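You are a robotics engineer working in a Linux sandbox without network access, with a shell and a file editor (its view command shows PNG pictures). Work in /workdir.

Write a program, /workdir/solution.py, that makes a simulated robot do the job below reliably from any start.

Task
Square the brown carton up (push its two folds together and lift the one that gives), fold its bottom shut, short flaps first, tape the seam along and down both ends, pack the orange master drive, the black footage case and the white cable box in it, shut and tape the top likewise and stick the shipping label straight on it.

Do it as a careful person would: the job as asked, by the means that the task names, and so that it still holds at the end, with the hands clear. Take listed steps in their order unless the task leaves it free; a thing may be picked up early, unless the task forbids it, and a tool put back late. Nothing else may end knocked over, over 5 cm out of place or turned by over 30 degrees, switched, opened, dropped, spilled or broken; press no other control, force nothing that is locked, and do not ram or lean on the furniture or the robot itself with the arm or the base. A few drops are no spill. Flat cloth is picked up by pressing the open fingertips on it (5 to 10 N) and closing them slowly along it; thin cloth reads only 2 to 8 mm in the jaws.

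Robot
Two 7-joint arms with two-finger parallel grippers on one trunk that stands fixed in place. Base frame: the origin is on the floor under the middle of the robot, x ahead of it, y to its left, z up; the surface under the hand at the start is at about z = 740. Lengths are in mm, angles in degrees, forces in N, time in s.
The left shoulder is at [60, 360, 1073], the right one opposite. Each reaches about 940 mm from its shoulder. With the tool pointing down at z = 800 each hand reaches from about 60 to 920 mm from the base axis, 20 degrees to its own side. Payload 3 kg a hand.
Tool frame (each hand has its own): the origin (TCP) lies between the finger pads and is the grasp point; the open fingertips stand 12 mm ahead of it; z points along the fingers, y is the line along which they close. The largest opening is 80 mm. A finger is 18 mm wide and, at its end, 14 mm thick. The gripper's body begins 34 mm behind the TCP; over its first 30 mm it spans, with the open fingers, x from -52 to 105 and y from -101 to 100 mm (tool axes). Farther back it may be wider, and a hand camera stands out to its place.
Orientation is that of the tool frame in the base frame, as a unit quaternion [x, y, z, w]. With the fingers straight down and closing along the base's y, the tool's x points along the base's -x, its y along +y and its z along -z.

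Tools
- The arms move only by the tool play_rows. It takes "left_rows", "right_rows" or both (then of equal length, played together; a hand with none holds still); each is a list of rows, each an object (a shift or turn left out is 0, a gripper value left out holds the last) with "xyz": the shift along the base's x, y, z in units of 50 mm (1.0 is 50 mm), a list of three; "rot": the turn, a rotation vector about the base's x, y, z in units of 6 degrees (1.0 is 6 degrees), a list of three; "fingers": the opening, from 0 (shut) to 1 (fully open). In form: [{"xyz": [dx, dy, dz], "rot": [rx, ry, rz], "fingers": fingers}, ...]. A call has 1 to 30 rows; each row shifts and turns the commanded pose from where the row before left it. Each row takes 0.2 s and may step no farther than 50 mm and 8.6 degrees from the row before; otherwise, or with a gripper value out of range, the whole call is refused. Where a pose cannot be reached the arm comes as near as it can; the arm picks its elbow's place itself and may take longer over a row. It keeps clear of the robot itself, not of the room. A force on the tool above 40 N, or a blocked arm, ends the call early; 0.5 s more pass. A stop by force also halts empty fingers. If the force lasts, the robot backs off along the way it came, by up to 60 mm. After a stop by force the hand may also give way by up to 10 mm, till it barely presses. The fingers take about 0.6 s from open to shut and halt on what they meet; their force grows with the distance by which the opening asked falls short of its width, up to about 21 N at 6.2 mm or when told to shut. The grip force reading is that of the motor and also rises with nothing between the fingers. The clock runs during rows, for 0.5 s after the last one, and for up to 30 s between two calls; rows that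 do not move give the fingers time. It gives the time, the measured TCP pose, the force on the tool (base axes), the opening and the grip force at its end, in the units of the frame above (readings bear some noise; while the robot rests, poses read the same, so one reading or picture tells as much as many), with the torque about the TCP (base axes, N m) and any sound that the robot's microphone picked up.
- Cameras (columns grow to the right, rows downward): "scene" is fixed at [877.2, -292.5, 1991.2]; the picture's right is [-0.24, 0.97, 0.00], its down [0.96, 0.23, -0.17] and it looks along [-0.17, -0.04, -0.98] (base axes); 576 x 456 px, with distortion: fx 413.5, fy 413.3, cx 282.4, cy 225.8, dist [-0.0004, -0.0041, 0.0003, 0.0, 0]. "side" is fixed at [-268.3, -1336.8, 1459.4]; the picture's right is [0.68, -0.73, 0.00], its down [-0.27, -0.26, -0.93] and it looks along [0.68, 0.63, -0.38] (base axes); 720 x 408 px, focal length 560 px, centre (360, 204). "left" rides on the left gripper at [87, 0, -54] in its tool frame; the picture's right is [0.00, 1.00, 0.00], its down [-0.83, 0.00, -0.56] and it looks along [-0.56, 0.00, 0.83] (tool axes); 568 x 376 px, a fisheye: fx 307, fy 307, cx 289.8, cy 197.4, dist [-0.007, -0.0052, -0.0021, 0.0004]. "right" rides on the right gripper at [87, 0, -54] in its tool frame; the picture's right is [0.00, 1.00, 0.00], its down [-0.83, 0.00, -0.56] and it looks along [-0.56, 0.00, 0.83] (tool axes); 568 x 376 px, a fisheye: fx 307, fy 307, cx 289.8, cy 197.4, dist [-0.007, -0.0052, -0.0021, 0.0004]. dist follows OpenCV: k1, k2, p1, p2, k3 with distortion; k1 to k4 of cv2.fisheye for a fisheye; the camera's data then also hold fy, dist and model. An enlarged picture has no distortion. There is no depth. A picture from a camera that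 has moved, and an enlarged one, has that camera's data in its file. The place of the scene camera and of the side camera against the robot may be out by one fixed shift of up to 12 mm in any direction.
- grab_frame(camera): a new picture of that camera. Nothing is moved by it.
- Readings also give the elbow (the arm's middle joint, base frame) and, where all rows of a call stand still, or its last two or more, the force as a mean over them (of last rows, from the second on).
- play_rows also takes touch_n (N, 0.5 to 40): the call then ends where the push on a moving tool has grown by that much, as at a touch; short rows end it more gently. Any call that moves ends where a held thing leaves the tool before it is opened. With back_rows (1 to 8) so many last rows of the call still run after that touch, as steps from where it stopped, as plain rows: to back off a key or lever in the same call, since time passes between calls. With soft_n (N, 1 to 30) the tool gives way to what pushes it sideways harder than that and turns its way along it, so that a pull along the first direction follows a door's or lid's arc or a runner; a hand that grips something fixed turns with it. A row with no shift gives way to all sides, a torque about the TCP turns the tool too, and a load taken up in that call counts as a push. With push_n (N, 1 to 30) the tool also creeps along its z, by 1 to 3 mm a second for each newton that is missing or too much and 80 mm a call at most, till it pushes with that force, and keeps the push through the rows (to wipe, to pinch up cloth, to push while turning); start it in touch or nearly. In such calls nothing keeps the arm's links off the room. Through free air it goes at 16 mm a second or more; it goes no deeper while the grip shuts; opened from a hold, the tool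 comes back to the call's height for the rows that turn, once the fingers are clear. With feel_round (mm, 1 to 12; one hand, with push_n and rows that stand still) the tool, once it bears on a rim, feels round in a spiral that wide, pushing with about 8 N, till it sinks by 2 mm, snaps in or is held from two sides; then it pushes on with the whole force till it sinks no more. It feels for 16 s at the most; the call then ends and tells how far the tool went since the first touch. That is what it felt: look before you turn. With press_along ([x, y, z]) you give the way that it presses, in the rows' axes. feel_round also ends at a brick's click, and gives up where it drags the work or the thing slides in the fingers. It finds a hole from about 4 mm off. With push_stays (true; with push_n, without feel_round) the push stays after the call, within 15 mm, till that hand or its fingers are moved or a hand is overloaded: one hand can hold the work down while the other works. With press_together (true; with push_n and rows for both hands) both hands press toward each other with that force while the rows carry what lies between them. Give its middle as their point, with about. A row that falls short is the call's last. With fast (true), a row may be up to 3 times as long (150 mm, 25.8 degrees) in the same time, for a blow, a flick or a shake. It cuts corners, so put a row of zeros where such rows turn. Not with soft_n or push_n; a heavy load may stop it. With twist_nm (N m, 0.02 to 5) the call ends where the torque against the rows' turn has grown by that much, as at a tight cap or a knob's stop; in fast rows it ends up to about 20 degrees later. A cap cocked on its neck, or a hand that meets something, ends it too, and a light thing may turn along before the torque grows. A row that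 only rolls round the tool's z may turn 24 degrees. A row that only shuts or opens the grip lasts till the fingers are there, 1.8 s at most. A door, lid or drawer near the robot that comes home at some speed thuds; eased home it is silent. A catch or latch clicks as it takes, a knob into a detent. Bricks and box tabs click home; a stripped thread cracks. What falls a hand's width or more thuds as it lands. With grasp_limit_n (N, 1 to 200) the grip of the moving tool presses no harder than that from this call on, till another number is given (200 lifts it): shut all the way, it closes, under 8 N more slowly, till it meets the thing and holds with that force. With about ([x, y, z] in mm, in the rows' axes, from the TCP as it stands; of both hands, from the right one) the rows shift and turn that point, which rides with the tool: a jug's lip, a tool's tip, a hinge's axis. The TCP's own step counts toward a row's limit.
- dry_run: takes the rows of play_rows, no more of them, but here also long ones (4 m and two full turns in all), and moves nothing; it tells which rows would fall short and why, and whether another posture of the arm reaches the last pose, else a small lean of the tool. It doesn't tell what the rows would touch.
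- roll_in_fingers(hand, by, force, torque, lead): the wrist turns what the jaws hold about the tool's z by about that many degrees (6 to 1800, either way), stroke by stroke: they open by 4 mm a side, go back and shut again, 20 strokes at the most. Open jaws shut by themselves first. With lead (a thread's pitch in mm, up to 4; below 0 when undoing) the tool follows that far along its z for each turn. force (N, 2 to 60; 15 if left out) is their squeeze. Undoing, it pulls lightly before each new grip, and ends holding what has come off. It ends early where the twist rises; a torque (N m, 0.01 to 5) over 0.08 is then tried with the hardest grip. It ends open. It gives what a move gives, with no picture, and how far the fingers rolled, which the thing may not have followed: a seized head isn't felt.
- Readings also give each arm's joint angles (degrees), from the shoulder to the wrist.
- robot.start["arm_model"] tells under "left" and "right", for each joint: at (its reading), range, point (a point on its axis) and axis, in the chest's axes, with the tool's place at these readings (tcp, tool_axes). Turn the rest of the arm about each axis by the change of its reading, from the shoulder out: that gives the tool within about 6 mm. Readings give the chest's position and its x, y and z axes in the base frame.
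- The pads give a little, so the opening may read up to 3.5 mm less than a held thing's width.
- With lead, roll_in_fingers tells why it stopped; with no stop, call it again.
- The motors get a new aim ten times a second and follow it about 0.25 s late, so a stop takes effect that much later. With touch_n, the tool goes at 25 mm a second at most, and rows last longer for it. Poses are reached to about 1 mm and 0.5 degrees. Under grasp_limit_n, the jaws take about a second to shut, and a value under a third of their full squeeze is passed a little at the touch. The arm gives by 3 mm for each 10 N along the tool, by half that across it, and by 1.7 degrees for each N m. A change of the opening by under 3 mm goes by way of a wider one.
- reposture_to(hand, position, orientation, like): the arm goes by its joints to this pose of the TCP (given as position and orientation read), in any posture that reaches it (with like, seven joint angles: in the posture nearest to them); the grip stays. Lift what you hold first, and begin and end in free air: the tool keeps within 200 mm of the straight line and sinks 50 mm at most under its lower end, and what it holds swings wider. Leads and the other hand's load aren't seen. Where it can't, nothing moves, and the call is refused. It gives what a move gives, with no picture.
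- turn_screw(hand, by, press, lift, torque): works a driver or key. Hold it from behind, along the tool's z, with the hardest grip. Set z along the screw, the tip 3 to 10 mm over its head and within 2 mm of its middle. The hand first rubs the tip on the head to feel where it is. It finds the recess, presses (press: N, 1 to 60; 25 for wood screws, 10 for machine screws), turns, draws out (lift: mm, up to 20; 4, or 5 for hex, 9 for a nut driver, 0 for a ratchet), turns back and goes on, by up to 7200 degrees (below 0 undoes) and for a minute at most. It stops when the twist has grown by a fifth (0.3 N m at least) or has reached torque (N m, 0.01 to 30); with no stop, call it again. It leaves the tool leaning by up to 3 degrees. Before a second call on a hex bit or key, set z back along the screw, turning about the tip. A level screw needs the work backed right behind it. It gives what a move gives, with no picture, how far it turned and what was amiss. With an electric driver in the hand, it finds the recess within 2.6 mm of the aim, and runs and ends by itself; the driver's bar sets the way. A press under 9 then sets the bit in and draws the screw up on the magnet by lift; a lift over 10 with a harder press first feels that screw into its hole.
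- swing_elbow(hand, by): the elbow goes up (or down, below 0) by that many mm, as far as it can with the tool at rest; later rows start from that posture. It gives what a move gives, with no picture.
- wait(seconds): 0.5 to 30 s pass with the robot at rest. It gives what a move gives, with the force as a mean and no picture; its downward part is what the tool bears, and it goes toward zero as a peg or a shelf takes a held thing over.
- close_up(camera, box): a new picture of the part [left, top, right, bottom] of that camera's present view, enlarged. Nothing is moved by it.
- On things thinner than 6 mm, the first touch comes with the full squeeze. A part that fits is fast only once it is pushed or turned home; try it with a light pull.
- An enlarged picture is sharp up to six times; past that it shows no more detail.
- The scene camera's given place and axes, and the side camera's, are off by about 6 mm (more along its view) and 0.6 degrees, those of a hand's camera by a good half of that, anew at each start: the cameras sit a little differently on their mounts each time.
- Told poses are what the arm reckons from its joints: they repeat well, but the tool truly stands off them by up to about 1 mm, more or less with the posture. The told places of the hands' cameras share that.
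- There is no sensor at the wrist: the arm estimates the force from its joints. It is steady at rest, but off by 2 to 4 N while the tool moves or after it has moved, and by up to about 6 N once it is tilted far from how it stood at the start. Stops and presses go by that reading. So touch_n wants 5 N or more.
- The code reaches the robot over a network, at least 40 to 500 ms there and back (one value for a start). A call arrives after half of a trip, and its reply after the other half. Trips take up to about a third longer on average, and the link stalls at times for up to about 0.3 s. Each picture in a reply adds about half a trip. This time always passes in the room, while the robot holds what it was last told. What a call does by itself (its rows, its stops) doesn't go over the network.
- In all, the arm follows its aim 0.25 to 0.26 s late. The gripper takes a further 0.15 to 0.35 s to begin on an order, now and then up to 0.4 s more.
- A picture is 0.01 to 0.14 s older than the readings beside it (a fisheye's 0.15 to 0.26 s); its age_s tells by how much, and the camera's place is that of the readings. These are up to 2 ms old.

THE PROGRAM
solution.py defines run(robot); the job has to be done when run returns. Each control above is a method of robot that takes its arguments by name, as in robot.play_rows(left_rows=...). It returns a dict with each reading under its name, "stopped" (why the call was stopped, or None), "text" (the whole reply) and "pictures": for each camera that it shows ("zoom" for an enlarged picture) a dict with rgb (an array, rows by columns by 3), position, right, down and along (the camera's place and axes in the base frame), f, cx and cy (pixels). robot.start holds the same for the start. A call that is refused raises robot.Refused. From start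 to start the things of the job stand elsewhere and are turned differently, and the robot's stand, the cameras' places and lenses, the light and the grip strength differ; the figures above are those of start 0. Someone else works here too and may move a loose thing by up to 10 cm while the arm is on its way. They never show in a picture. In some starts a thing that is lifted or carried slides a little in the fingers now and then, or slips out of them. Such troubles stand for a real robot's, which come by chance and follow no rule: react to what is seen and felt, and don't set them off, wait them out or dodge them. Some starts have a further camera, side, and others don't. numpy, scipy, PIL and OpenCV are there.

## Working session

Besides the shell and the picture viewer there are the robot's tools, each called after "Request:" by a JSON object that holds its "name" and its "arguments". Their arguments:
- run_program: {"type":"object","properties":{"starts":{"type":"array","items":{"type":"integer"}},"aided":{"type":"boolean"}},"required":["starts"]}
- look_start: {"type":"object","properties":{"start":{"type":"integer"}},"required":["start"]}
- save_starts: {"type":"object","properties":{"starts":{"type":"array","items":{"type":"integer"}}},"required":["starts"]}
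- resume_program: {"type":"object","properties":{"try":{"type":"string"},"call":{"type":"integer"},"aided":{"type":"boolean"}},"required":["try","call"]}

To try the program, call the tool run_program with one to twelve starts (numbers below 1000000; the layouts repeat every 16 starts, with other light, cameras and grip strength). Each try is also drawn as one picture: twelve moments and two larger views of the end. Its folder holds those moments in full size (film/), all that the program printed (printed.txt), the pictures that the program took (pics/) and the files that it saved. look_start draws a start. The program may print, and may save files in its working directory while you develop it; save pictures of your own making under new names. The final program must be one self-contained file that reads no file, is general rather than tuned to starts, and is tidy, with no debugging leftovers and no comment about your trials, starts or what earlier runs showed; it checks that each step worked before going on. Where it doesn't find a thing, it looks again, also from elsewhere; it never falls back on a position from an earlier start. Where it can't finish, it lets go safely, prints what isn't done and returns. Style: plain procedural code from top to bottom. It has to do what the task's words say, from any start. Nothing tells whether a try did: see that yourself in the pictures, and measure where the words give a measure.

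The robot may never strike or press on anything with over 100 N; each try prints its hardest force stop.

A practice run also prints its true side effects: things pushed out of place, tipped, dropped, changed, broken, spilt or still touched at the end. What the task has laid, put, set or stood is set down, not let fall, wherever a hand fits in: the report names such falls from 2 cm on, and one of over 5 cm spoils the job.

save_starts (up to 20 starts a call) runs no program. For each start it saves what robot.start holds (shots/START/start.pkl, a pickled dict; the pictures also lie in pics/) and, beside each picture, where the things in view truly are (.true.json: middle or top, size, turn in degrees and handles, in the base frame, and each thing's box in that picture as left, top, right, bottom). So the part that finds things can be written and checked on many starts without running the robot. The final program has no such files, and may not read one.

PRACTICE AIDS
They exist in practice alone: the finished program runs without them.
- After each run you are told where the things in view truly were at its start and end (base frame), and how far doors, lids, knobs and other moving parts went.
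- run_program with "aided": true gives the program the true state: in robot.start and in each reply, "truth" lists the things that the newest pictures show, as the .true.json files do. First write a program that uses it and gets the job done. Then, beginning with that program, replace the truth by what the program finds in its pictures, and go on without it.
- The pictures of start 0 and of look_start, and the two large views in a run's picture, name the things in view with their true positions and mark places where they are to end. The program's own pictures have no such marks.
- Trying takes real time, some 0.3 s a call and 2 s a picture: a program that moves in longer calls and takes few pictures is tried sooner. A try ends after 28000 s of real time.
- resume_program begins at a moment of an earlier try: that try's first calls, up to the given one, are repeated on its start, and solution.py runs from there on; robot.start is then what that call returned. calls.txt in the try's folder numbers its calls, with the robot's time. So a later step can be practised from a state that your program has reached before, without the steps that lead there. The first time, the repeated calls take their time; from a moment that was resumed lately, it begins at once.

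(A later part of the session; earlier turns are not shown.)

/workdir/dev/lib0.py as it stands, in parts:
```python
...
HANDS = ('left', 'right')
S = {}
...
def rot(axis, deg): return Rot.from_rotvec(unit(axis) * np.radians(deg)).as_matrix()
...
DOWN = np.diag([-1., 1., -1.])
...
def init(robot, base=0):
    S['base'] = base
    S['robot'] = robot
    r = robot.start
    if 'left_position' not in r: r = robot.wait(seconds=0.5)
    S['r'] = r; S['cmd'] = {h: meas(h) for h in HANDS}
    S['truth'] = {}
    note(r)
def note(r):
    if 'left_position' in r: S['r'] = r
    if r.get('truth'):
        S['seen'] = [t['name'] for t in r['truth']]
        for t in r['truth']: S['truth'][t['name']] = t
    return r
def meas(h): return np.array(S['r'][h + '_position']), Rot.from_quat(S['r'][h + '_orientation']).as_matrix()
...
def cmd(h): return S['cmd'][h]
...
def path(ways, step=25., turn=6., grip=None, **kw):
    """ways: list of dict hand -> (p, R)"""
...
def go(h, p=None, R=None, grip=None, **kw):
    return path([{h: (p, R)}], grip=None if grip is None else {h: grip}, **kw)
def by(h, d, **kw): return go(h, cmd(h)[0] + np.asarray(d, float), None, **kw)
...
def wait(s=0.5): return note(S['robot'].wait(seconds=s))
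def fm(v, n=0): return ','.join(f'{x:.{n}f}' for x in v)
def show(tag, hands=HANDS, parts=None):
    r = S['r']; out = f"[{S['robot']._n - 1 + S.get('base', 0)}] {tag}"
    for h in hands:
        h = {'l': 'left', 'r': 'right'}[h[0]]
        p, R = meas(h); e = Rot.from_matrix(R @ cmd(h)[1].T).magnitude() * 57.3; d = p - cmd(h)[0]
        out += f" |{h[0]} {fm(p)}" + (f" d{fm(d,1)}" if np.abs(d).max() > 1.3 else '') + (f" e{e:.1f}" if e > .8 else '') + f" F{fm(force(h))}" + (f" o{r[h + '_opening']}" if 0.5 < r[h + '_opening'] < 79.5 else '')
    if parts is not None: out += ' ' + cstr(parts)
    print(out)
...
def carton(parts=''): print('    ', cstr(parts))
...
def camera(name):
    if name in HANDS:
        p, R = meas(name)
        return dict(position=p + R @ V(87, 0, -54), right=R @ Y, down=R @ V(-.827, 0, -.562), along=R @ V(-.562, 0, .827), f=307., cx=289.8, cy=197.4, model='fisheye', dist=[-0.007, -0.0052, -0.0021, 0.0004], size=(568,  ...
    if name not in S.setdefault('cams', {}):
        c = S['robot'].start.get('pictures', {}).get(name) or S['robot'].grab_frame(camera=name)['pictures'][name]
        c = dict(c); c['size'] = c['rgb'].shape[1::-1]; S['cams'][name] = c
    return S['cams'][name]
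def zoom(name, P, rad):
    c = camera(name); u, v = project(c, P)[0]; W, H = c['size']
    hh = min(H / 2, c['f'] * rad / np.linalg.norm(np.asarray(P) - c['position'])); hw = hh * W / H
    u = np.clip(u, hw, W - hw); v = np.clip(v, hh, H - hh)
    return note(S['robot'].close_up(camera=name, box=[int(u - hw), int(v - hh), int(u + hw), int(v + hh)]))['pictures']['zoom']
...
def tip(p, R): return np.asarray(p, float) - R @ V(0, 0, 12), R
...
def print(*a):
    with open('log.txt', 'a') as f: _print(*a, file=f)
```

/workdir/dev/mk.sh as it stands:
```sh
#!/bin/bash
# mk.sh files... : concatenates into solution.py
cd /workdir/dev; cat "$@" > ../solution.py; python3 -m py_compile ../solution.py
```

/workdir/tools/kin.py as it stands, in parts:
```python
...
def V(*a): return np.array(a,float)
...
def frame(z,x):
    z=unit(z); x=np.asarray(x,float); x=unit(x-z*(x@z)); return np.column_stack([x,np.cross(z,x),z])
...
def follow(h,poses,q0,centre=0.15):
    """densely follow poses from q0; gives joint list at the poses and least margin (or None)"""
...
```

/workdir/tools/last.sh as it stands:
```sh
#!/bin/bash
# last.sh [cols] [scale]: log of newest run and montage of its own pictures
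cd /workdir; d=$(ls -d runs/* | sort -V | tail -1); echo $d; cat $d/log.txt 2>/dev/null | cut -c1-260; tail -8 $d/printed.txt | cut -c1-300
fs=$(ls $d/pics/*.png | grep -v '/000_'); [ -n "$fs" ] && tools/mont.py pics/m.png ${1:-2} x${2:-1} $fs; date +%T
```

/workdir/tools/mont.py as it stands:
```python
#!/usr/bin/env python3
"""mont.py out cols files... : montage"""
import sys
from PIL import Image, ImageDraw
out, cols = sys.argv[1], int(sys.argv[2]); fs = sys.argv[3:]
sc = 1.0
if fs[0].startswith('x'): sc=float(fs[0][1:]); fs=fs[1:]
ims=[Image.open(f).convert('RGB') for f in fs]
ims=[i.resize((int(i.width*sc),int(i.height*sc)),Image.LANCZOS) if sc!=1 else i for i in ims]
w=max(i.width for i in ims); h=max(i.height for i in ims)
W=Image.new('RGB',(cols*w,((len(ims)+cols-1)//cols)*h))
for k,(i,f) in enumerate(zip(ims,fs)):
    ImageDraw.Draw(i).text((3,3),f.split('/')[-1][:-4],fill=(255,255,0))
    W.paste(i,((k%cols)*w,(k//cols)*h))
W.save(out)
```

Request:
{"name": "run_program", "arguments": {"starts": [2], "aided": true}}

```text
start 2: the program ran to its end; ended at 17 s after 12 calls; force stops 0; side effects: parcel gun is still touched; picture: runs/011_start2/film.png
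truly, at the start (base frame, mm): brown carton middle [580.0, -185.0, 746.0], turned -90.0 degrees; orange master drive middle [479.0, 10.0, 755.0], turned -115.0 degrees; brown carton inside top [535.0, -185.0, 832.0], turned -90.0 degrees; black footage case middle [448.0, 135.0, 756.0], turned 100.0 degrees; white cable box middle [568.0, 217.0, 759.0], turned 79.0 degrees; shipping label middle [685.0, 40.0, 819.0], turned -90.0 degrees; brown carton back bottom flap middle [486.0, -355.0, 756.0], turned to 0.0 degrees (shut 90.0, open 0.0); brown carton back wall middle [580.0, -355.0, 756.0], turned to 178.0 degrees (shut 90.0, open 0.0); brown carton right bottom flap middle [490.0, -390.0, 749.0], turned to -0.0 degrees (shut 90.0, open 0.0); green packing mat middle [595.0, -270.0, 742.0], turned -90.0 degrees; brown carton front bottom flap middle [486.0, -185.0, 746.0], turned to 0.0 degrees (shut 90.0, open 0.0); brown carton right wall middle [580.0, -390.0, 749.0], turned to 2.0 degrees (shut 90.0, open 0.0); brown carton left bottom flap middle [490.0, -150.0, 753.0], turned to 0.0 degrees (shut 90.0, open 0.0); brown carton left wall middle [580.0, -150.0, 753.0], turned to 2.0 degrees (shut 90.0, open 0.0); brown carton back top flap middle [674.0, -355.0, 756.0], turned to 0.0 degrees (shut 90.0, open 0.0); label feeder middle [711.0, 40.0, 781.0], turned -90.0 degrees
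truly, at the end (base frame, mm): brown carton middle [580.0, -185.0, 746.0], turned -90.0 degrees; orange master drive middle [479.0, 10.0, 755.0], turned -115.0 degrees; brown carton inside top [535.0, -185.0, 832.0], turned -90.0 degrees; black footage case middle [448.0, 135.0, 756.0], turned 100.0 degrees; white cable box middle [568.0, 217.0, 759.0], turned 79.0 degrees; shipping label middle [685.0, 40.0, 819.0], turned -90.0 degrees; red tape gun middle [604.0, -612.0, 902.0], turned 9.0 degrees; brown carton right wall middle [580.0, -390.0, 749.0], turned to 2.0 degrees (shut 90.0, open 0.0); brown carton right bottom flap middle [490.0, -390.0, 749.0], turned to -0.0 degrees (shut 90.0, open 0.0); brown carton right top flap middle [670.0, -390.0, 749.0], turned to -0.0 degrees (shut 90.0, open 0.0); brown carton back wall middle [580.0, -355.0, 756.0], turned to 178.0 degrees (shut 90.0, open 0.0); brown carton back bottom flap middle [486.0, -355.0, 756.0], turned to 0.0 degrees (shut 90.0, open 0.0); brown carton back top flap middle [674.0, -355.0, 756.0], turned to 0.0 degrees (shut 90.0, open 0.0); carton leaflet middle [916.0, -806.0, 873.0], turned -93.0 degrees; green packing mat middle [595.0, -270.0, 742.0], turned -90.0 degrees
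truly, parts that move: brown carton back bottom flap turns from 90 (shut) to 0 (open) degrees: 0 at the start, 0 to 0 on the way, 0 at the end; brown carton back wall turns from 90 (shut) to 0 (open) degrees: 178 at the start, 178 to 178 on the way, 178 at the end; brown carton right bottom flap turns from 90 (shut) to 0 (open) degrees: -0 at the start, -0 to -0 on the way, -0 at the end; brown carton front bottom flap turns from 90 (shut) to 0 (open) degrees: 0 at the start, 0 to 0 on the way, 0 at the end; brown carton right wall turns from 90 (shut) to 0 (open) degrees: 2 at the start, 2 to 2 on the way, 2 at the end; brown carton left bottom flap turns from 90 (shut) to 0 (open) degrees: 0 at the start, 0 to 0 on the way, 0 at the end; brown carton left wall turns from 90 (shut) to 0 (open) degrees: 2 at the start, 2 to 2 on the way, 2 at the end; brown carton back top flap turns from 90 (shut) to 0 (open) degrees: 0 at the start, 0 to 0 on the way, 0 at the end
```

```bash
cd /workdir && tools/last.sh 3 0.7
```

```text
runs/011_start2
[1] above |r 570,-635,887 F-0,2,0 o60.1
    gun [604.0, -616.0, 773.0] 10.0 0 in tool -37,13,114
    T [-0.13, 0.18, 0.03] grip 0.0 q -16,21,-12,121,6,39,-42
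[4] grip |r 570,-635,768 F2,2,2 o22.0
    gun [604.0, -612.0, 773.0] 9.0 0 in tool -37,17,-5
    T [-0.27, -0.14, 0.06] grip 40.2 q -19,36,-8,119,11,26,-45
    gun [604.0, -612.0, 773.0] 9.0 0 in tool -37,17,-5
    T [-0.27, -0.14, 0.06] grip 40.2 q -19,36,-8,119,11,26,-45
[7] lift |r 570,-634,797 F0,1,-4 o22.0
    gun [604.0, -612.0, 803.0] 9.0 0 in tool -37,17,-6
    T [-0.24, 0.48, 0.09] grip 39.6 q -19,32,-9,120,10,29,-44
    gun [604.0, -612.0, 803.0] 9.0 0 in tool -37,17,-6
    T [-0.24, 0.48, 0.09] grip 39.6 q -19,32,-9,120,10,29,-44
[10] lift |r 570,-635,897 F-0,1,-3 o22.0
    gun [604.0, -612.0, 902.0] 9.0 0 in tool -37,17,-5
    T [-0.17, 0.31, 0.05] grip 40.3 q -17,19,-11,121,6,40,-42
    gun [604.0, -612.0, 902.0] 9.0 0 in tool -37,17,-5
    T [-0.17, 0.31, 0.05] grip 40.3 q -17,19,-11,121,6,40,-42
    gun [604.0, -612.0, 902.0] 9.0 0 in tool -37,17,-5
    T [-0.17, 0.31, 0.05] grip 40.3 q -17,19,-11,121,6,40,-42
18.33590054512024
13:33:21
```

View /workdir/pics/m.png

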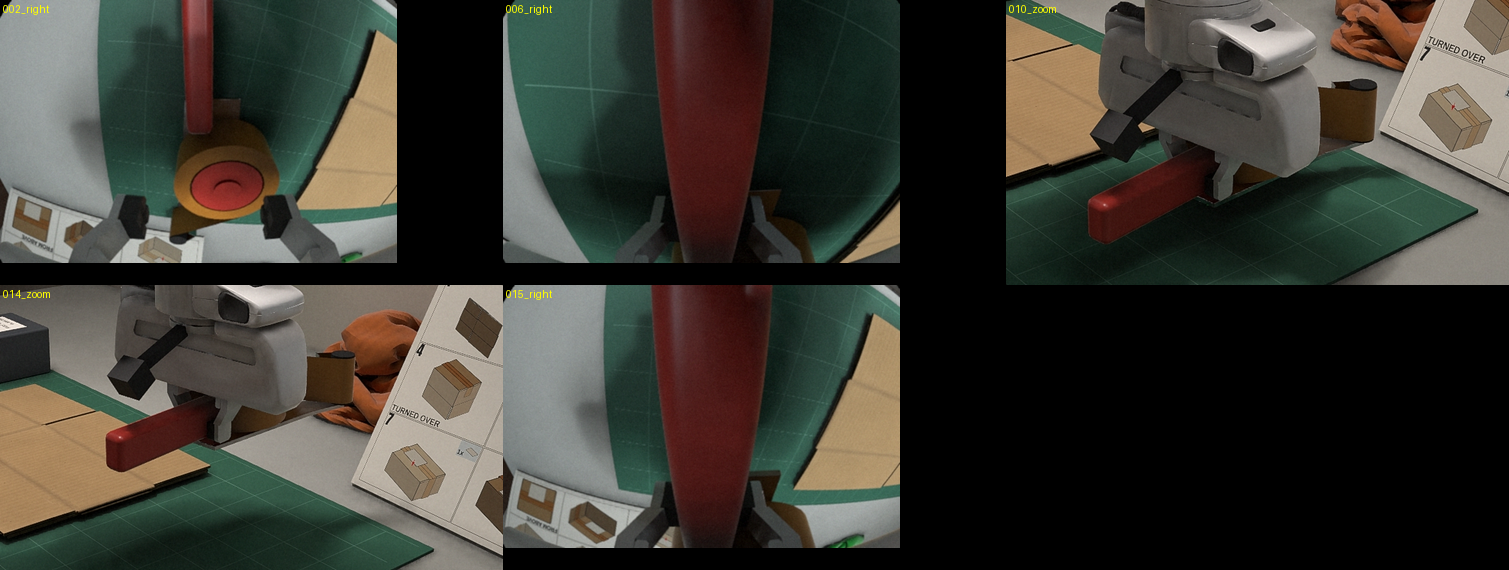

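```bash
cd /workdir
python3 - <<'EOF'
s=open('/workdir/dev/lib0.py').read()
s=s.replace("""    S['truth'] = {}
    note(r)
""","""    S['truth'] = {}
    note(r)
    if base: camera('side')
""").replace("or S['robot'].grab_frame(camera=name)['pictures'][name]","or note(S['robot'].grab_frame(camera=name))['pictures'][name]")
open('/workdir/dev/lib0.py','w').write(s)
EOF
cat > dev/g0.py <<'EOF'
def gun():
    g=S['truth'].get('red tape gun'); s=''
    if g and 'red tape gun' in S['seen']:
        p,R=meas('right'); s='in tool '+fm(R.T@(np.array(g['centre'])-p))
    print('    ',s,'T',S['r']['right_wrist_torque'],'q',fm(S['r']['right_joint angles']))
GP=V(-178,35,0); GR=frame(-Z,-X)
def gpose(P,d,th):
    u=-Z*np.cos(np.radians(th))-d*np.sin(np.radians(th)); w=np.cross(Z,d); G=np.column_stack([u,np.cross(w,u),w])
    return np.asarray(P,float)+G@GP,G@GR
EOF
cat > dev/e2.py <<'EOF'
def run(robot):
    init(robot,12); t0=time.time()
    go('left',V(540,-120,800),DOWN,grip=30,step=40); by('left',(0,0,-40),touch_n=6,step=3); by('left',(0,0,-4)); show('hold','l')
    d=-X; y=-380
    by('right',(0,0,120))
    go('right',*gpose((690,y,850),d,15),step=30); show('up','r'); gun()
    go('right',*gpose((690,y,780),d,15)); by('right',(0,0,-25),touch_n=5,step=2); show('touch','r'); gun()
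    by('right',(0,0,-2)); show('press','r'); gun(); zoom('side',(670,y,790),70)
    for k in range(4):
        by('right',(-25,0,0),step=5); show('roll','rl'); gun()
    zoom('side',(630,y,790),80)
    for k in range(2):
        by('right',(-15,0,15),step=5); show('lift','rl'); gun()
    zoom('side',(620,y,790),90)
    print(time.time()-t0)
EOF
dev/mk.sh lib0.py g0.py e2.py
```

```text
(no output)
```

Request:
{"name": "resume_program", "arguments": {"try": "011_start2", "call": 12, "aided": true}}

```text
start 2: the program ran to its end; ended at 46 s after 18 calls; force stops 0; side effects: parcel left is still touched; parcel left bottom is still touched; parcel gun is still touched; picture: runs/012_start2/film.png
truly, at the start (base frame, mm): brown carton middle [580.0, -185.0, 746.0], turned -90.0 degrees; orange master drive middle [479.0, 10.0, 755.0], turned -115.0 degrees; brown carton inside top [535.0, -185.0, 832.0], turned -90.0 degrees; black footage case middle [448.0, 135.0, 756.0], turned 100.0 degrees; white cable box middle [568.0, 217.0, 759.0], turned 79.0 degrees; shipping label middle [685.0, 40.0, 819.0], turned -90.0 degrees; brown carton back bottom flap middle [486.0, -355.0, 756.0], turned to 0.0 degrees (shut 90.0, open 0.0); brown carton back wall middle [580.0, -355.0, 756.0], turned to 178.0 degrees (shut 90.0, open 0.0); brown carton right bottom flap middle [490.0, -390.0, 749.0], turned to -0.0 degrees (shut 90.0, open 0.0); green packing mat middle [595.0, -270.0, 742.0], turned -90.0 degrees; brown carton front bottom flap middle [486.0, -185.0, 746.0], turned to 0.0 degrees (shut 90.0, open 0.0); brown carton right wall middle [580.0, -390.0, 749.0], turned to 2.0 degrees (shut 90.0, open 0.0); brown carton left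 bottom flap middle [490.0, -150.0, 753.0], turned to 0.0 degrees (shut 90.0, open 0.0); brown carton left wall middle [580.0, -150.0, 753.0], turned to 2.0 degrees (shut 90.0, open 0.0); brown carton back top flap middle [674.0, -355.0, 756.0], turned to 0.0 degrees (shut 90.0, open 0.0); label feeder middle [711.0, 40.0, 781.0], turned -90.0 degrees
truly, at the end (base frame, mm): brown carton middle [581.0, -185.0, 746.0], turned -90.0 degrees; orange master drive middle [479.0, 10.0, 755.0], turned -115.0 degrees; brown carton inside top [536.0, -185.0, 832.0], turned -90.0 degrees; black footage case middle [448.0, 135.0, 756.0], turned 100.0 degrees; white cable box middle [568.0, 217.0, 759.0], turned 79.0 degrees; shipping label middle [685.0, 40.0, 819.0], turned -90.0 degrees; brown carton left wall middle [581.0, -150.0, 753.0], turned to 2.0 degrees (shut 90.0, open 0.0); brown carton left bottom flap middle [491.0, -150.0, 753.0], turned to 0.0 degrees (shut 90.0, open 0.0); red tape gun middle [575.0, -385.0, 946.0], turned 0.0 degrees; brown carton front bottom flap middle [487.0, -185.0, 746.0], turned to 0.0 degrees (shut 90.0, open 0.0); brown carton left top flap middle [671.0, -150.0, 753.0], turned to 0.0 degrees (shut 90.0, open 0.0); brown carton front top flap middle [674.0, -186.0, 746.0], turned to 0.0 degrees (shut 90.0, open 0.0); green packing mat middle [595.0, -270.0, 742.0], turned -90.0 degrees; brown carton back wall middle [580.0, -355.0, 756.0], turned to 178.0 degrees (shut 90.0, open 0.0); brown carton right wall middle [580.0, -391.0, 749.0], turned to 2.0 degrees (shut 90.0, open 0.0); brown carton back bottom flap middle [487.0, -355.0, 756.0], turned to 0.0 degrees (shut 90.0, open 0.0)
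truly, parts that move: brown carton back bottom flap turns from 90 (shut) to 0 (open) degrees: 0 at the start, 0 to 0 on the way, 0 at the end; brown carton back wall turns from 90 (shut) to 0 (open) degrees: 178 at the start, 178 to 178 on the way, 178 at the end; brown carton right bottom flap turns from 90 (shut) to 0 (open) degrees: -0 at the start, -0 to -0 on the way, -0 at the end; brown carton front bottom flap turns from 90 (shut) to 0 (open) degrees: 0 at the start, 0 to 0 on the way, 0 at the end; brown carton right wall turns from 90 (shut) to 0 (open) degrees: 2 at the start, 2 to 2 on the way, 2 at the end; brown carton left bottom flap turns from 90 (shut) to 0 (open) degrees: 0 at the start, 0 to 0 on the way, 0 at the end; brown carton left wall turns from 90 (shut) to 0 (open) degrees: 2 at the start, 2 to 2 on the way, 2 at the end; brown carton back top flap turns from 90 (shut) to 0 (open) degrees: 0 at the start, 0 to 0.5 on the way, 0.4 at the end
```

```bash
cd /workdir && tools/last.sh 2 0.9
```

```text
runs/012_start2
   STOP row 14 (left hand): the force on the tool changed by as much as 
[16] hold |l 541,-120,766 d-0.2,0.0,3.6 F1,1,7 o29.8
[18] up |r 678,-381,1032 F-5,4,-1 o22.0
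     in tool -38,17,-5 T [-0.11, -0.2, -0.94] q -23,36,1,94,75,107,32
   STOP row 9 (right hand): the force on the tool changed by as much as 
[20] touch |r 678,-380,950 F-6,4,3 o22.0
     in tool -38,18,-5 T [-0.15, -0.22, -1.05] q -23,45,1,92,73,105,26
[21] press |r 678,-380,950 d0.0,-0.1,1.6 F-7,4,7 o22.0
     in tool -37,17,-6 T [-0.2, -0.22, -1.06] q -23,45,1,92,73,105,26
[23] roll |r 653,-380,950 d-0.1,-0.1,1.4 F-4,5,6 o22.0 |l 541,-120,767 d0.3,-0.2,4.7 F0,0,3 o30.1
     in tool -37,17,-5 T [-0.03, -0.29, -0.88] q -23,42,0,98,72,105,23
[24] roll |r 628,-380,950 d-0.4,-0.1,1.5 F-3,5,4 o22.0 |l 541,-120,767 d0.3,-0.2,4.7 F1,0,3 o30.1
     in tool -37,17,-5 T [0.06, -0.32, -0.66] q -24,38,-0,103,71,105,21
[25] roll |r 603,-381,950 d0.3,-0.5,1.5 F-2,5,5 o22.0 |l 541,-120,767 d0.3,-0.2,4.7 F0,0,3 o30.1
     in tool -38,17,-6 T [0.01, -0.33, -0.63] q -24,36,-1,108,70,105,18
[26] roll |r 578,-381,950 d-0.2,-0.5,1.6 F-3,6,6 o22.0 |l 541,-120,767 d0.4,-0.2,4.8 F0,1,4 o29.8
     in tool -37,17,-5 T [-0.02, -0.28, -0.77] q -24,33,-1,113,69,105,16
[28] lift |r 563,-381,962 F-4,5,-1 o22.0 |l 541,-120,766 d0.1,-0.2,3.9 F1,0,1 o29.8
     in tool -37,17,-5 T [-0.2, -0.13, -0.85] q -25,29,-2,116,68,105,16
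[29] lift |r 548,-380,977 F-3,4,-2 o22.0 |l 541,-120,766 d0.1,-0.3,3.9 F1,0,1 o29.8
     in tool -37,18,-5 T [0.05, -0.05, -0.64] q -25,26,-2,120,67,106,16
47.98365092277527
13:35:27
```

View /workdir/pics/m.png

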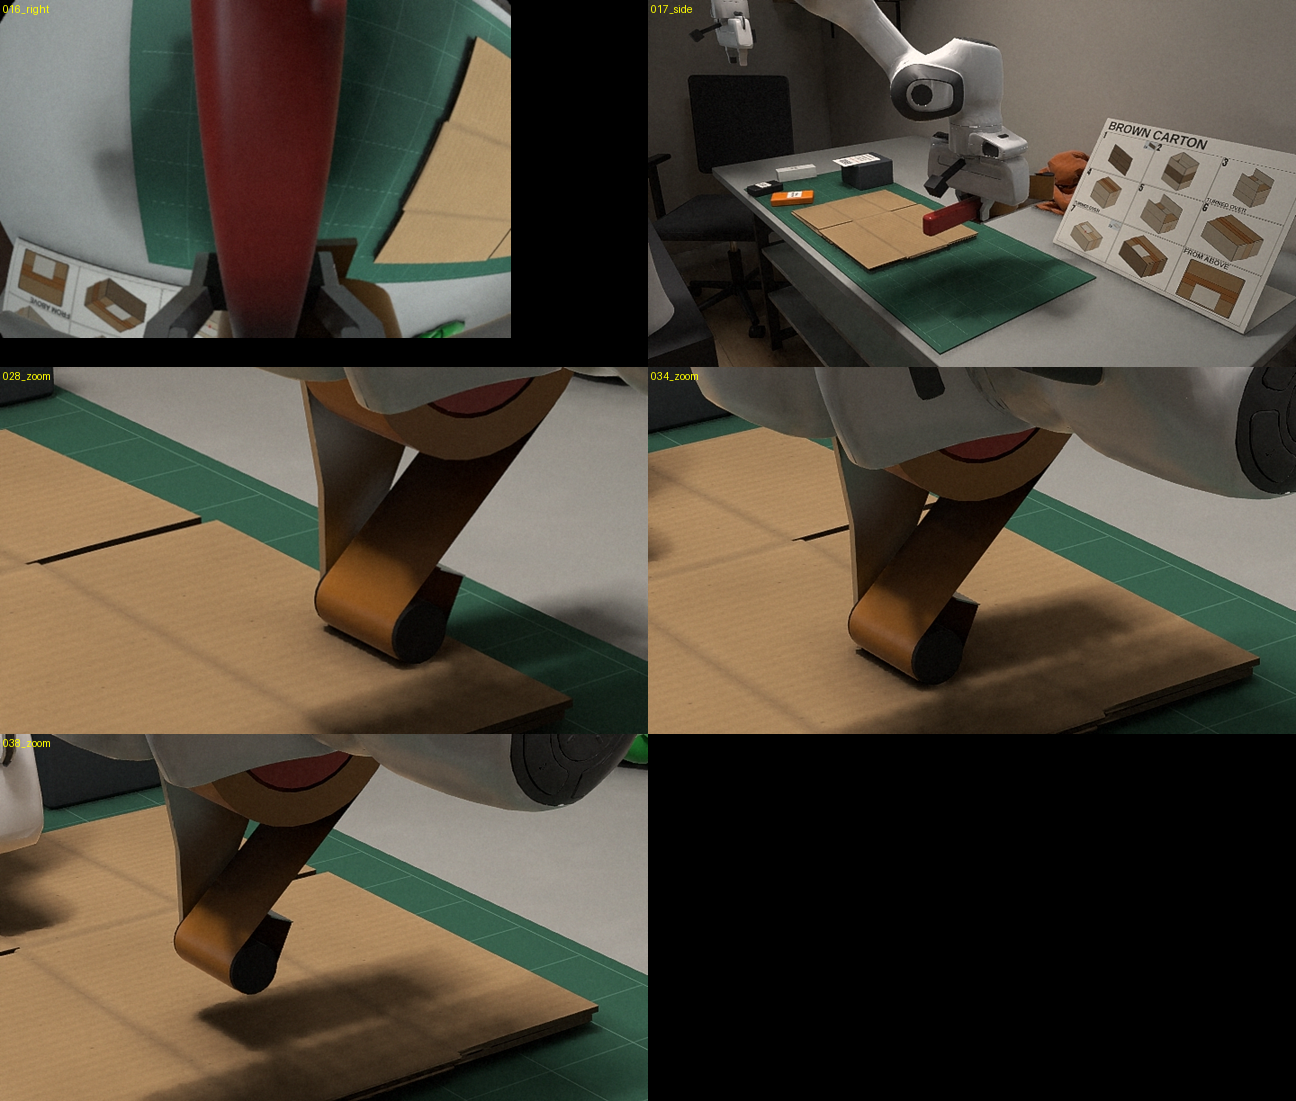

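```bash
cd /workdir
cat > dev/e1.py <<'EOF'
def rw(): return S['truth']['brown carton right wall']['now']
def run(robot):
    init(robot); t0=time.time()
    x=555.; yl=-65.; yr=-475.; w=20
    RL = rot(X,-8)@rot(Z,-90)@DOWN
    RR = rot(X,12)@DOWN
    hook=lambda P:(np.asarray(P,float)-RR@V(0,-w/2,12),RR)
    path([{'left':tip((x,yl+14,860),RL),'right':hook((x,yr-7,860))}],grip={'left':0,'right':w},step=40); show('above')
    path([{'left':tip((x,yl+14,752),RL),'right':hook((x,yr-7,760))}],step=12); show('low')
    for h in HANDS:
        by(h,(0,0,-15),touch_n=5,step=2); show('touch',[h])
        by(h,(0,0,1 if h=='left' else 0.5))
    print(cmd('right')[0]+RR@V(0,-w/2,12))
    path([{'left':(cmd('left')[0]+V(0,-5,0),None),'right':(cmd('right')[0]+V(0,7,0),None)}],step=2); show('in',parts='rw')
    for i in range(4):
        path([{'left':(cmd('left')[0]+V(0,-2.5,0),None),'right':(cmd('right')[0]+V(0,2,0.3),None)}],step=1); show('push',parts='rw')
    p0=cmd('right')[0]; pl=cmd('left')[0]; a0=np.radians(2)
    def at(a,rel,pre=0):
        a_=np.radians(a); r=170-pre
        return p0+V(0,170*np.cos(a0)-r*np.cos(a_)-rel,r*np.sin(a_)-170*np.sin(a0))
    for a,rel in ((4,0),(6,1),(10,3),(16,5),(25,7),(40,8),(55,8)):
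        path([{'right':(at(a,rel),None),'left':(pl+V(0,rel,0),None)}],step=4); show(f'a{a}',parts='rw')
    zoom('side',(580,-330,830),130)
    t=cmd('left')[0]+RL@V(-9,0,12); R2=rot(X,-20)@rot(Z,-90)@DOWN
    sh=V(0,-40,0); p0=p0+sh
    path([{'left':(cmd('left')[0]+sh,None),'right':(at(55,8),None)}],step=5); show('shift',parts='rw')
    go('left',t+sh+V(0,0,3)-R2@V(-9,0,12),R2,turn=2); show('tilt',parts='rw')
    for a,pre in ((62,0),(68,1),(68,3),(68,5),(68,7)):
        go('right',at(a,8,pre),step=4); show(f'a{a} {pre}',parts='rw')
    zoom('side',(580,-330,830),130)
    for i in range(3): by('left',(0,4,0),step=2); show('leave',parts='rw')
    print(time.time()-t0, p0)
EOF
dev/mk.sh lib0.py e1.py
```

```text
(no output)
```

Request:
{"name": "run_program", "arguments": {"starts": [2], "aided": true}}

```text
start 2: the program ran to its end; ended at 45 s after 30 calls; force stops 1, the hardest at 40 N; side effects: packing mat is still touched; parcel back is still touched; parcel left is still touched; picture: runs/013_start2/film.png
truly, at the start (base frame, mm): brown carton middle [580.0, -185.0, 746.0], turned -90.0 degrees; orange master drive middle [479.0, 10.0, 755.0], turned -115.0 degrees; brown carton inside top [535.0, -185.0, 832.0], turned -90.0 degrees; black footage case middle [448.0, 135.0, 756.0], turned 100.0 degrees; white cable box middle [568.0, 217.0, 759.0], turned 79.0 degrees; shipping label middle [685.0, 40.0, 819.0], turned -90.0 degrees; brown carton back bottom flap middle [486.0, -355.0, 756.0], turned to 0.0 degrees (shut 90.0, open 0.0); brown carton back wall middle [580.0, -355.0, 756.0], turned to 178.0 degrees (shut 90.0, open 0.0); brown carton right bottom flap middle [490.0, -390.0, 749.0], turned to -0.0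 degrees (shut 90.0, open 0.0); green packing mat middle [595.0, -270.0, 742.0], turned -90.0 degrees; brown carton front bottom flap middle [486.0, -185.0, 746.0], turned to 0.0 degrees (shut 90.0, open 0.0); brown carton right wall middle [580.0, -390.0, 749.0], turned to 2.0 degrees (shut 90.0, open 0.0); brown carton left bottom flap middle [490.0, -150.0, 753.0], turned to 0.0 degrees (shut 90.0, open 0.0); brown carton left wall middle [580.0, -150.0, 753.0], turned to 2.0 degrees (shut 90.0, open 0.0); brown carton back top flap middle [674.0, -355.0, 756.0], turned to 0.0 degrees (shut 90.0, open 0.0); label feeder middle [711.0, 40.0, 781.0], turned -90.0 degrees
truly, at the end (base frame, mm): brown carton middle [580.0, -213.0, 751.0], turned -90.0 degrees; orange master drive middle [479.0, 10.0, 755.0], turned -115.0 degrees; brown carton inside top [536.0, -217.0, 838.0], turned -90.0 degrees; black footage case middle [448.0, 135.0, 756.0], turned 100.0 degrees; white cable box middle [568.0, 217.0, 759.0], turned 79.0 degrees; shipping label middle [685.0, 40.0, 819.0], turned -90.0 degrees; brown carton left wall middle [580.0, -130.0, 835.0], turned to 65.4 degrees (shut 90.0, open 0.0); brown carton right wall middle [581.0, -373.0, 822.0], turned to 65.4 degrees (shut 90.0, open 0.0); brown carton left bottom flap middle [490.0, -130.0, 835.0], turned to 0.0 degrees (shut 90.0, open 0.0); brown carton back wall middle [581.0, -290.0, 906.0], turned to 114.6 degrees (shut 90.0, open 0.0); brown carton right bottom flap middle [491.0, -373.0, 822.0], turned to 0.0 degrees (shut 90.0, open 0.0); brown carton back bottom flap middle [487.0, -290.0, 906.0], turned to 0.0 degrees (shut 90.0, open 0.0); brown carton left top flap middle [670.0, -130.0, 835.0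], turned to 0.0 degrees (shut 90.0, open 0.0); brown carton front bottom flap middle [487.0, -213.0, 751.0], turned to 0.0 degrees (shut 90.0, open 0.0); brown carton right top flap middle [671.0, -373.0, 822.0], turned to -0.0 degrees (shut 90.0, open 0.0); brown carton back top flap middle [674.0, -290.0, 906.0], turned to 0.0 degrees (shut 90.0, open 0.0)
truly, parts that move: brown carton back bottom flap turns from 90 (shut) to 0 (open) degrees: 0 at the start, 0 to 0 on the way, 0 at the end; brown carton back wall turns from 90 (shut) to 0 (open) degrees: 178 at the start, 111.1 to 178 on the way, 114.6 at the end; brown carton right bottom flap turns from 90 (shut) to 0 (open) degrees: -0 at the start, -0 to -0 on the way, 0 at the end; brown carton front bottom flap turns from 90 (shut) to 0 (open) degrees: 0 at the start, 0 to 0 on the way, 0 at the end; brown carton right wall turns from 90 (shut) to 0 (open) degrees: 2 at the start, 2 to 68.9 on the way, 65.4 at the end; brown carton left bottom flap turns from 90 (shut) to 0 (open) degrees: 0 at the start, 0 to 0 on the way, 0 at the end; brown carton left wall turns from 90 (shut) to 0 (open) degrees: 2 at the start, 2 to 68.9 on the way, 65.4 at the end; brown carton back top flap turns from 90 (shut) to 0 (open) degrees: 0 at the start, 0 to 0 on the way, 0 at the end
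```

```bash
cd /workdir && tools/last.sh 2 0.8
```

```text
runs/013_start2
[1] above |l 555,-50,872 F0,0,0 |r 555,-476,873 F-2,3,-0 o20.1
[2] low |l 554,-50,764 F0,1,1 |r 555,-476,774 F-0,2,0 o20.1
   STOP row 5 (left hand): the force on the tool passed its limit at 40 
[3] touch |l 556,-49,758 F1,2,1 o13.9
   STOP row 8 (right hand): the force on the tool changed by as much as 
[5] touch |r 556,-476,762 F-1,2,2 o20.1
[ 555.7 -482.9  748.6]
[7] in |l 555,-54,759 F1,1,-0 |r 556,-468,762 F-1,-0,1 o20.1 C 580,-184,750 y-90 t2 rw=2 
[8] push |l 555,-56,759 F1,4,0 |r 555,-467,762 F-1,-2,1 o20.5 C 580,-185,749 y-90 t2 rw=2 
[9] push |l 555,-56,758 d-0.6,2.9,-1.1 F1,9,-0 |r 555,-467,763 d-0.5,-2.1,0.1 F-1,-7,0 o21.1 C 581,-185,749 y-90 t2 rw=2 
[10] push |l 555,-56,758 d-0.6,5.0,-1.3 F-0,13,1 |r 556,-467,764 d-0.2,-4.0,0.3 F-2,-10,0 o21.7 C 581,-185,749 y-90 t2 rw=2 
[11] push |l 556,-57,758 d0.3,7.3,-1.2 F0,17,2 |r 555,-466,764 d-0.3,-5.9,0.7 F-2,-14,0 o22.3 C 581,-186,749 y-90 t2 rw=2 
[12] a4 |l 556,-57,758 d0.3,7.3,-1.3 F0,17,2 |r 555,-466,770 d-0.6,-6.1,0.5 F-2,-14,-0 o22.0 C 581,-186,749 y-90 t2 rw=4 
[13] a6 |l 556,-57,758 d0.3,6.3,-1.2 F1,15,1 |r 555,-466,776 d-0.5,-5.4,0.7 F-2,-12,-0 o22.0 C 581,-186,749 y-90 t2 rw=6 
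[14] a10 |l 556,-56,758 d0.1,4.5,-1.2 F1,11,1 |r 555,-465,788 d-0.5,-3.9,0.9 F-2,-9,0 o21.4 C 581,-186,749 y-90 t2 rw=10 
[15] a16 |l 555,-56,758 d-0.5,3.4,-1.2 F1,10,1 |r 555,-462,805 d-0.5,-2.5,0.7 F-0,-6,-0 o21.1 C 581,-185,751 y-90 t1 rw=14 
[16] a25 |l 555,-54,758 d-1.0,3.3,-1.3 F0,9,-1 |r 556,-455,831 d0.1,-2.8,1.4 F-1,-6,-2 o21.1 C 580,-183,755 y-90 t2 rw=18 
[17] a40 |l 555,-54,758 d-0.7,1.8,-1.3 F1,5,-2 |r 556,-430,867 F-1,-4,-0 o20.8 C 581,-184,749 y-90 t2 rw=40 
[18] a55 |l 555,-54,758 d-0.5,2.3,-1.3 F0,5,-0 |r 555,-397,898 F1,-4,2 o20.8 C 581,-184,749 y-90 t2 rw=55 
[20] shift |l 555,-94,758 d-0.9,1.9,-0.9 F1,4,-1 |r 556,-437,899 d0.1,-0.7,1.9 F-1,-1,3 o20.8 C 581,-225,749 y-90 t2 rw=56 
[21] tilt |l 555,-93,760 F1,4,-0 |r 556,-437,898 d0.1,-0.6,1.5 F-1,-1,3 o20.8 C 581,-224,751 y-90 t3 rw=56 
[22] a62 0 |l 555,-93,759 F0,4,-0 |r 555,-420,909 d-0.5,-1.6,1.4 F-2,-4,2 o20.8 C 580,-224,751 y-90 t3 rw=63 
[23] a68 1 |l 555,-92,759 d-0.8,1.4,-0.6 F1,4,-1 |r 556,-404,917 d0.0,-1.9,2.8 F-2,-5,6 o20.8 C 581,-223,751 y-90 t3 rw=69 
[24] a68 3 |l 555,-92,759 d-0.9,1.4,-0.6 F1,5,-1 |r 556,-404,917 d0.3,-2.2,4.7 F-4,-6,10 o20.8 C 581,-223,751 y-90 t3 rw=69 
[25] a68 5 |l 555,-92,759 d-0.9,1.5,-0.7 F1,5,-1 |r 556,-403,917 d0.5,-2.9,6.4 F-4,-7,12 o20.8 C 581,-223,751 y-90 t3 rw=69 
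[26] a68 7 |l 555,-92,759 d-0.6,1.8,-0.6 F1,5,-1 |r 556,-404,917 d0.4,-3.8,8.1 F-5,-9,16 o20.8 C 581,-223,751 y-90 t3 rw=69 
[28] leave |l 555,-90,759 F1,4,-1 |r 557,-403,916 d1.0,-3.5,7.1 F-2,-7,14 o20.8 C 581,-220,751 y-90 t3 rw=68 
[29] leave |l 555,-85,759 F0,4,-0 |r 556,-402,914 d0.4,-2.5,5.4 F-1,-6,12 o20.8 C 581,-216,751 y-90 t3 rw=66 
[30] leave |l 554,-82,759 F1,3,-0 |r 556,-402,913 d0.1,-2.2,4.2 F-0,-5,10 o20.8 C 580,-213,751 y-90 t3 rw=65 
55.02842140197754 [ 555.7 -500.6  763.6]
13:38:41
```

View /workdir/pics/m.png

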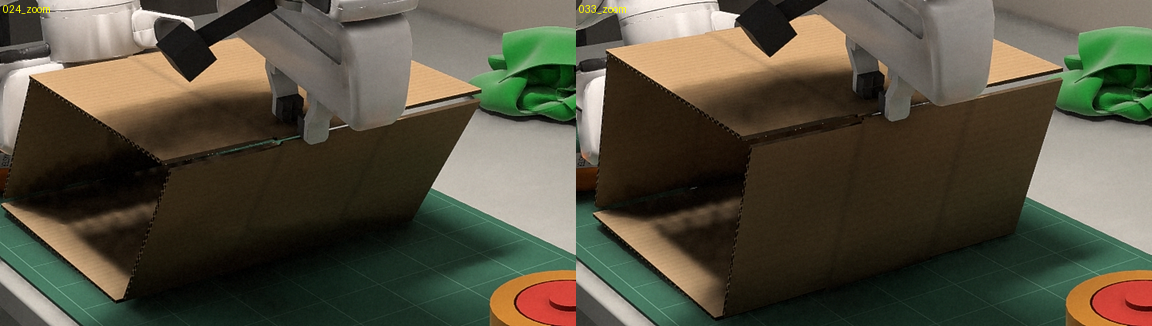

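```bash
cd /workdir
cat > dev/e1.py <<'EOF'
def cs(a): return V(0,np.cos(np.radians(a)),np.sin(np.radians(a)))
def run(robot):
    init(robot,20); t0=time.time()
    pl,RL=cmd('left'); pr,RR=cmd('right'); eL=V(-9,0,11); eR=V(0,-10,8)
    CL=pl+RL@eL-240*cs(1.6); CR=pr+RR@eR-170*cs(180-54.4)
    def st(sh,al,be,tl,pre=0):
        R1=rot(X,-tl)@rot(Z,-90)@DOWN; R2=rot(X,10+be)@DOWN
        return {'left':(CL+sh*Y+240*cs(be)-R1@eL,R1),'right':(CR+sh*Y+(170-pre)*cs(180-al)-R2@eR,R2)}
    for s in ((-90,56,2,15),(-90,62,6,25),(-90,72,10,36),(-90,82,12,44),(-90,88,12,46),(-90,88,12,46,2)):
        path([st(*s)],step=5,turn=2); show(str(s),parts='rw')
    zoom('side',(580,-330,850),170)
    go('left',*st(-90,88,8,42)['left'],step=4); show('low',parts='rw')
    by('left',(0,15,0),step=2); show('leave',parts='rw')
    by('left',(0,120,160)); show('leave',parts='rw')
    for al in (90,100,110):
        go('right',*st(-90,al,0,0,1)['right'],step=5); show(f'al {al}','r',parts='rw')
    for al in (100,90,85):
        go('right',*st(-90,al,0,0,1)['right'],step=5); show(f'al {al}','r',parts='rw')
    for k in range(3): by('right',(0,-15,5),step=3); show('off','r',parts='rw')
    wait(5); carton()
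    zoom('side',(580,-330,850),170); carton()
    print(time.time()-t0, CR)
EOF
dev/mk.sh lib0.py e1.py
```

```text
(no output)
```

Request:
{"name": "resume_program", "arguments": {"try": "013_start2", "call": 20, "aided": true}}

```text
start 2: the program ran to its end; ended at 73 s after 22 calls; force stops 1, the hardest at 40 N; side effects: none; picture: runs/014_start2/film.png
truly, at the start (base frame, mm): brown carton middle [580.0, -185.0, 746.0], turned -90.0 degrees; orange master drive middle [479.0, 10.0, 755.0], turned -115.0 degrees; brown carton inside top [535.0, -185.0, 832.0], turned -90.0 degrees; black footage case middle [448.0, 135.0, 756.0], turned 100.0 degrees; white cable box middle [568.0, 217.0, 759.0], turned 79.0 degrees; shipping label middle [685.0, 40.0, 819.0], turned -90.0 degrees; brown carton back bottom flap middle [486.0, -355.0, 756.0], turned to 0.0 degrees (shut 90.0, open 0.0); brown carton back wall middle [580.0, -355.0, 756.0], turned to 178.0 degrees (shut 90.0, open 0.0); brown carton right bottom flap middle [490.0, -390.0, 749.0], turned to -0.0 degrees (shut 90.0, open 0.0); green packing mat middle [595.0, -270.0, 742.0], turned -90.0 degrees; brown carton front bottom flap middle [486.0, -185.0, 746.0], turned to 0.0 degrees (shut 90.0, open 0.0); brown carton right wall middle [580.0, -390.0, 749.0], turned to 2.0 degrees (shut 90.0, open 0.0); brown carton left bottom flap middle [490.0, -150.0, 753.0], turned to 0.0 degrees (shut 90.0, open 0.0); brown carton left wall middle [580.0, -150.0, 753.0], turned to 2.0 degrees (shut 90.0, open 0.0); brown carton back top flap middle [674.0, -355.0, 756.0], turned to 0.0 degrees (shut 90.0, open 0.0); label feeder middle [711.0, 40.0, 781.0], turned -90.0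 degrees
truly, at the end (base frame, mm): brown carton middle [581.0, -309.0, 746.0], turned -90.0 degrees; orange master drive middle [479.0, 10.0, 755.0], turned -115.0 degrees; brown carton inside top [536.0, -308.0, 832.0], turned -90.0 degrees; black footage case middle [448.0, 135.0, 756.0], turned 100.0 degrees; white cable box middle [568.0, 217.0, 759.0], turned 79.0 degrees; shipping label middle [685.0, 40.0, 819.0], turned -90.0 degrees; brown carton back wall middle [580.0, -432.0, 866.0], turned to 136.9 degrees (shut 90.0, open 0.0); brown carton back bottom flap middle [487.0, -432.0, 866.0], turned to 0.0 degrees (shut 90.0, open 0.0); brown carton right wall middle [580.0, -492.0, 804.0], turned to 43.1 degrees (shut 90.0, open 0.0); brown carton back top flap middle [674.0, -433.0, 866.0], turned to 0.0 degrees (shut 90.0, open 0.0); brown carton right bottom flap middle [490.0, -492.0, 804.0], turned to 0.0 degrees (shut 90.0, open 0.0); brown carton right top flap middle [670.0, -492.0, 804.0], turned to -0.0 degrees (shut 90.0, open 0.0); red tape gun middle [604.0, -616.0, 773.0], turned 10.0 degrees; label feeder middle [711.0, 40.0, 781.0], turned -90.0 degrees; brown carton left wall middle [581.0, -249.0, 807.0], turned to 43.1 degrees (shut 90.0, open 0.0); brown carton left bottom flap middle [491.0, -249.0, 807.0], turned to 0.0 degrees (shut 90.0, open 0.0)
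truly, parts that move: brown carton back bottom flap turns from 90 (shut) to 0 (open) degrees: 0 at the start, 0 to 0 on the way, 0 at the end; brown carton back wall turns from 90 (shut) to 0 (open) degrees: 178 at the start, 71 to 178 on the way, 136.9 at the end; brown carton right bottom flap turns from 90 (shut) to 0 (open) degrees: -0 at the start, -0 to -0 on the way, 0 at the end; brown carton front bottom flap turns from 90 (shut) to 0 (open) degrees: 0 at the start, 0 to 0.1 on the way, 0.1 at the end; brown carton right wall turns from 90 (shut) to 0 (open) degrees: 2 at the start, 2 to 109 on the way, 43.1 at the end; brown carton left bottom flap turns from 90 (shut) to 0 (open) degrees: 0 at the start, 0 to 0 on the way, 0 at the end; brown carton left wall turns from 90 (shut) to 0 (open) degrees: 2 at the start, 2 to 109 on the way, 43.1 at the end; brown carton back top flap turns from 90 (shut) to 0 (open) degrees: 0 at the start, 0 to 0 on the way, 0 at the end
```

```bash
cd /workdir && tools/last.sh 3 0.6
```

```text
runs/014_start2
[22] (-90, 56, 2, 15) |l 555,-183,758 F1,4,-1 |r 555,-523,901 F-1,-0,2 o20.5 C 580,-314,750 y-90 t2 rw=57 
[23] (-90, 62, 6, 25) |l 555,-182,773 F1,4,0 |r 555,-508,911 F-0,-2,-0 o20.8 C 581,-313,759 y-90 t6 rw=67 
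[24] (-90, 72, 10, 36) |l 555,-184,787 F0,5,0 |r 555,-482,923 F-2,-2,4 o20.8 C 580,-314,767 y-90 t10 rw=81 
[25] (-90, 82, 12, 44) |l 555,-186,794 F2,4,-1 |r 555,-453,931 F-2,-1,5 o20.1 C 581,-315,771 y-90 t12 rw=93 
[26] (-90, 88, 12, 46) |l 555,-185,792 F1,2,-1 |r 556,-436,933 d-0.2,-0.3,1.6 F-0,-1,7 o20.1 C 581,-315,770 y-90 t12 rw=99 
[27] (-90, 88, 12, 46, 2) |l 555,-185,792 F2,2,-0 |r 556,-436,933 d0.0,-0.2,3.5 F-2,-1,11 o20.1 C 581,-315,770 y-90 t12 rw=99 
[29] low |l 555,-183,777 F0,4,-0 |r 556,-436,933 d0.1,-0.1,3.5 F-1,0,11 o20.1 C 581,-313,762 y-90 t8 rw=95 
[30] leave |l 555,-168,777 F0,2,1 |r 556,-436,933 d0.2,-0.1,3.5 F-1,1,11 o20.1 C 581,-312,746 y-90 t0 rw=87 
[31] leave |l 555,-48,937 F1,2,1 |r 556,-436,933 d0.2,0.1,3.5 F1,1,10 o20.1 C 581,-312,746 y-90 t0 rw=87 
[32] al 90 |r 556,-428,931 d0.2,0.1,2.0 F1,-2,8 o20.1 C 581,-312,746 y-90 t0 rw=89 
[33] al 100 |r 556,-398,930 d0.3,0.8,3.3 F-1,1,10 o20.1 C 581,-312,746 y-90 t0 rw=99 
[34] al 110 |r 556,-368,923 d0.1,1.5,4.1 F-2,2,12 o19.8 C 581,-312,746 y-90 t0 rw=109 
[35] al 100 |r 556,-397,930 d0.2,1.2,3.1 F-0,2,8 o20.1 C 581,-312,746 y-90 t0 rw=99 
[36] al 90 |r 556,-427,931 d0.2,0.5,2.2 F-2,2,7 o20.1 C 581,-312,746 y-90 t0 rw=89 
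[37] al 85 |r 556,-442,930 d0.3,0.4,2.0 F-1,2,7 o20.1 C 581,-312,746 y-90 t0 rw=84 
[38] off |r 556,-458,932 d-0.1,-0.3,-1.4 F-1,3,0 o20.1 C 581,-309,746 y-90 t0 rw=50 
[39] off |r 556,-472,936 d-0.2,0.5,-2.0 F-1,1,-0 o20.1 C 581,-309,746 y-90 t0 rw=43 
[40] off |r 556,-487,942 d-0.1,0.4,-1.9 F-2,1,1 o20.1 C 581,-309,746 y-90 t0 rw=43 
     C 581,-309,746 y-90 t0 bbf=0 btf=0 bw=137 lbf=0 lw=43 rbf=0 rtf=-0 rw=43 
     C 581,-309,746 y-90 t0 bbf=0 btf=0 bw=137 lbf=0 lw=43 rbf=0 rtf=-0 rw=43 
46.22195529937744 [ 555.7 -346.2  750.6]
13:41:14
```

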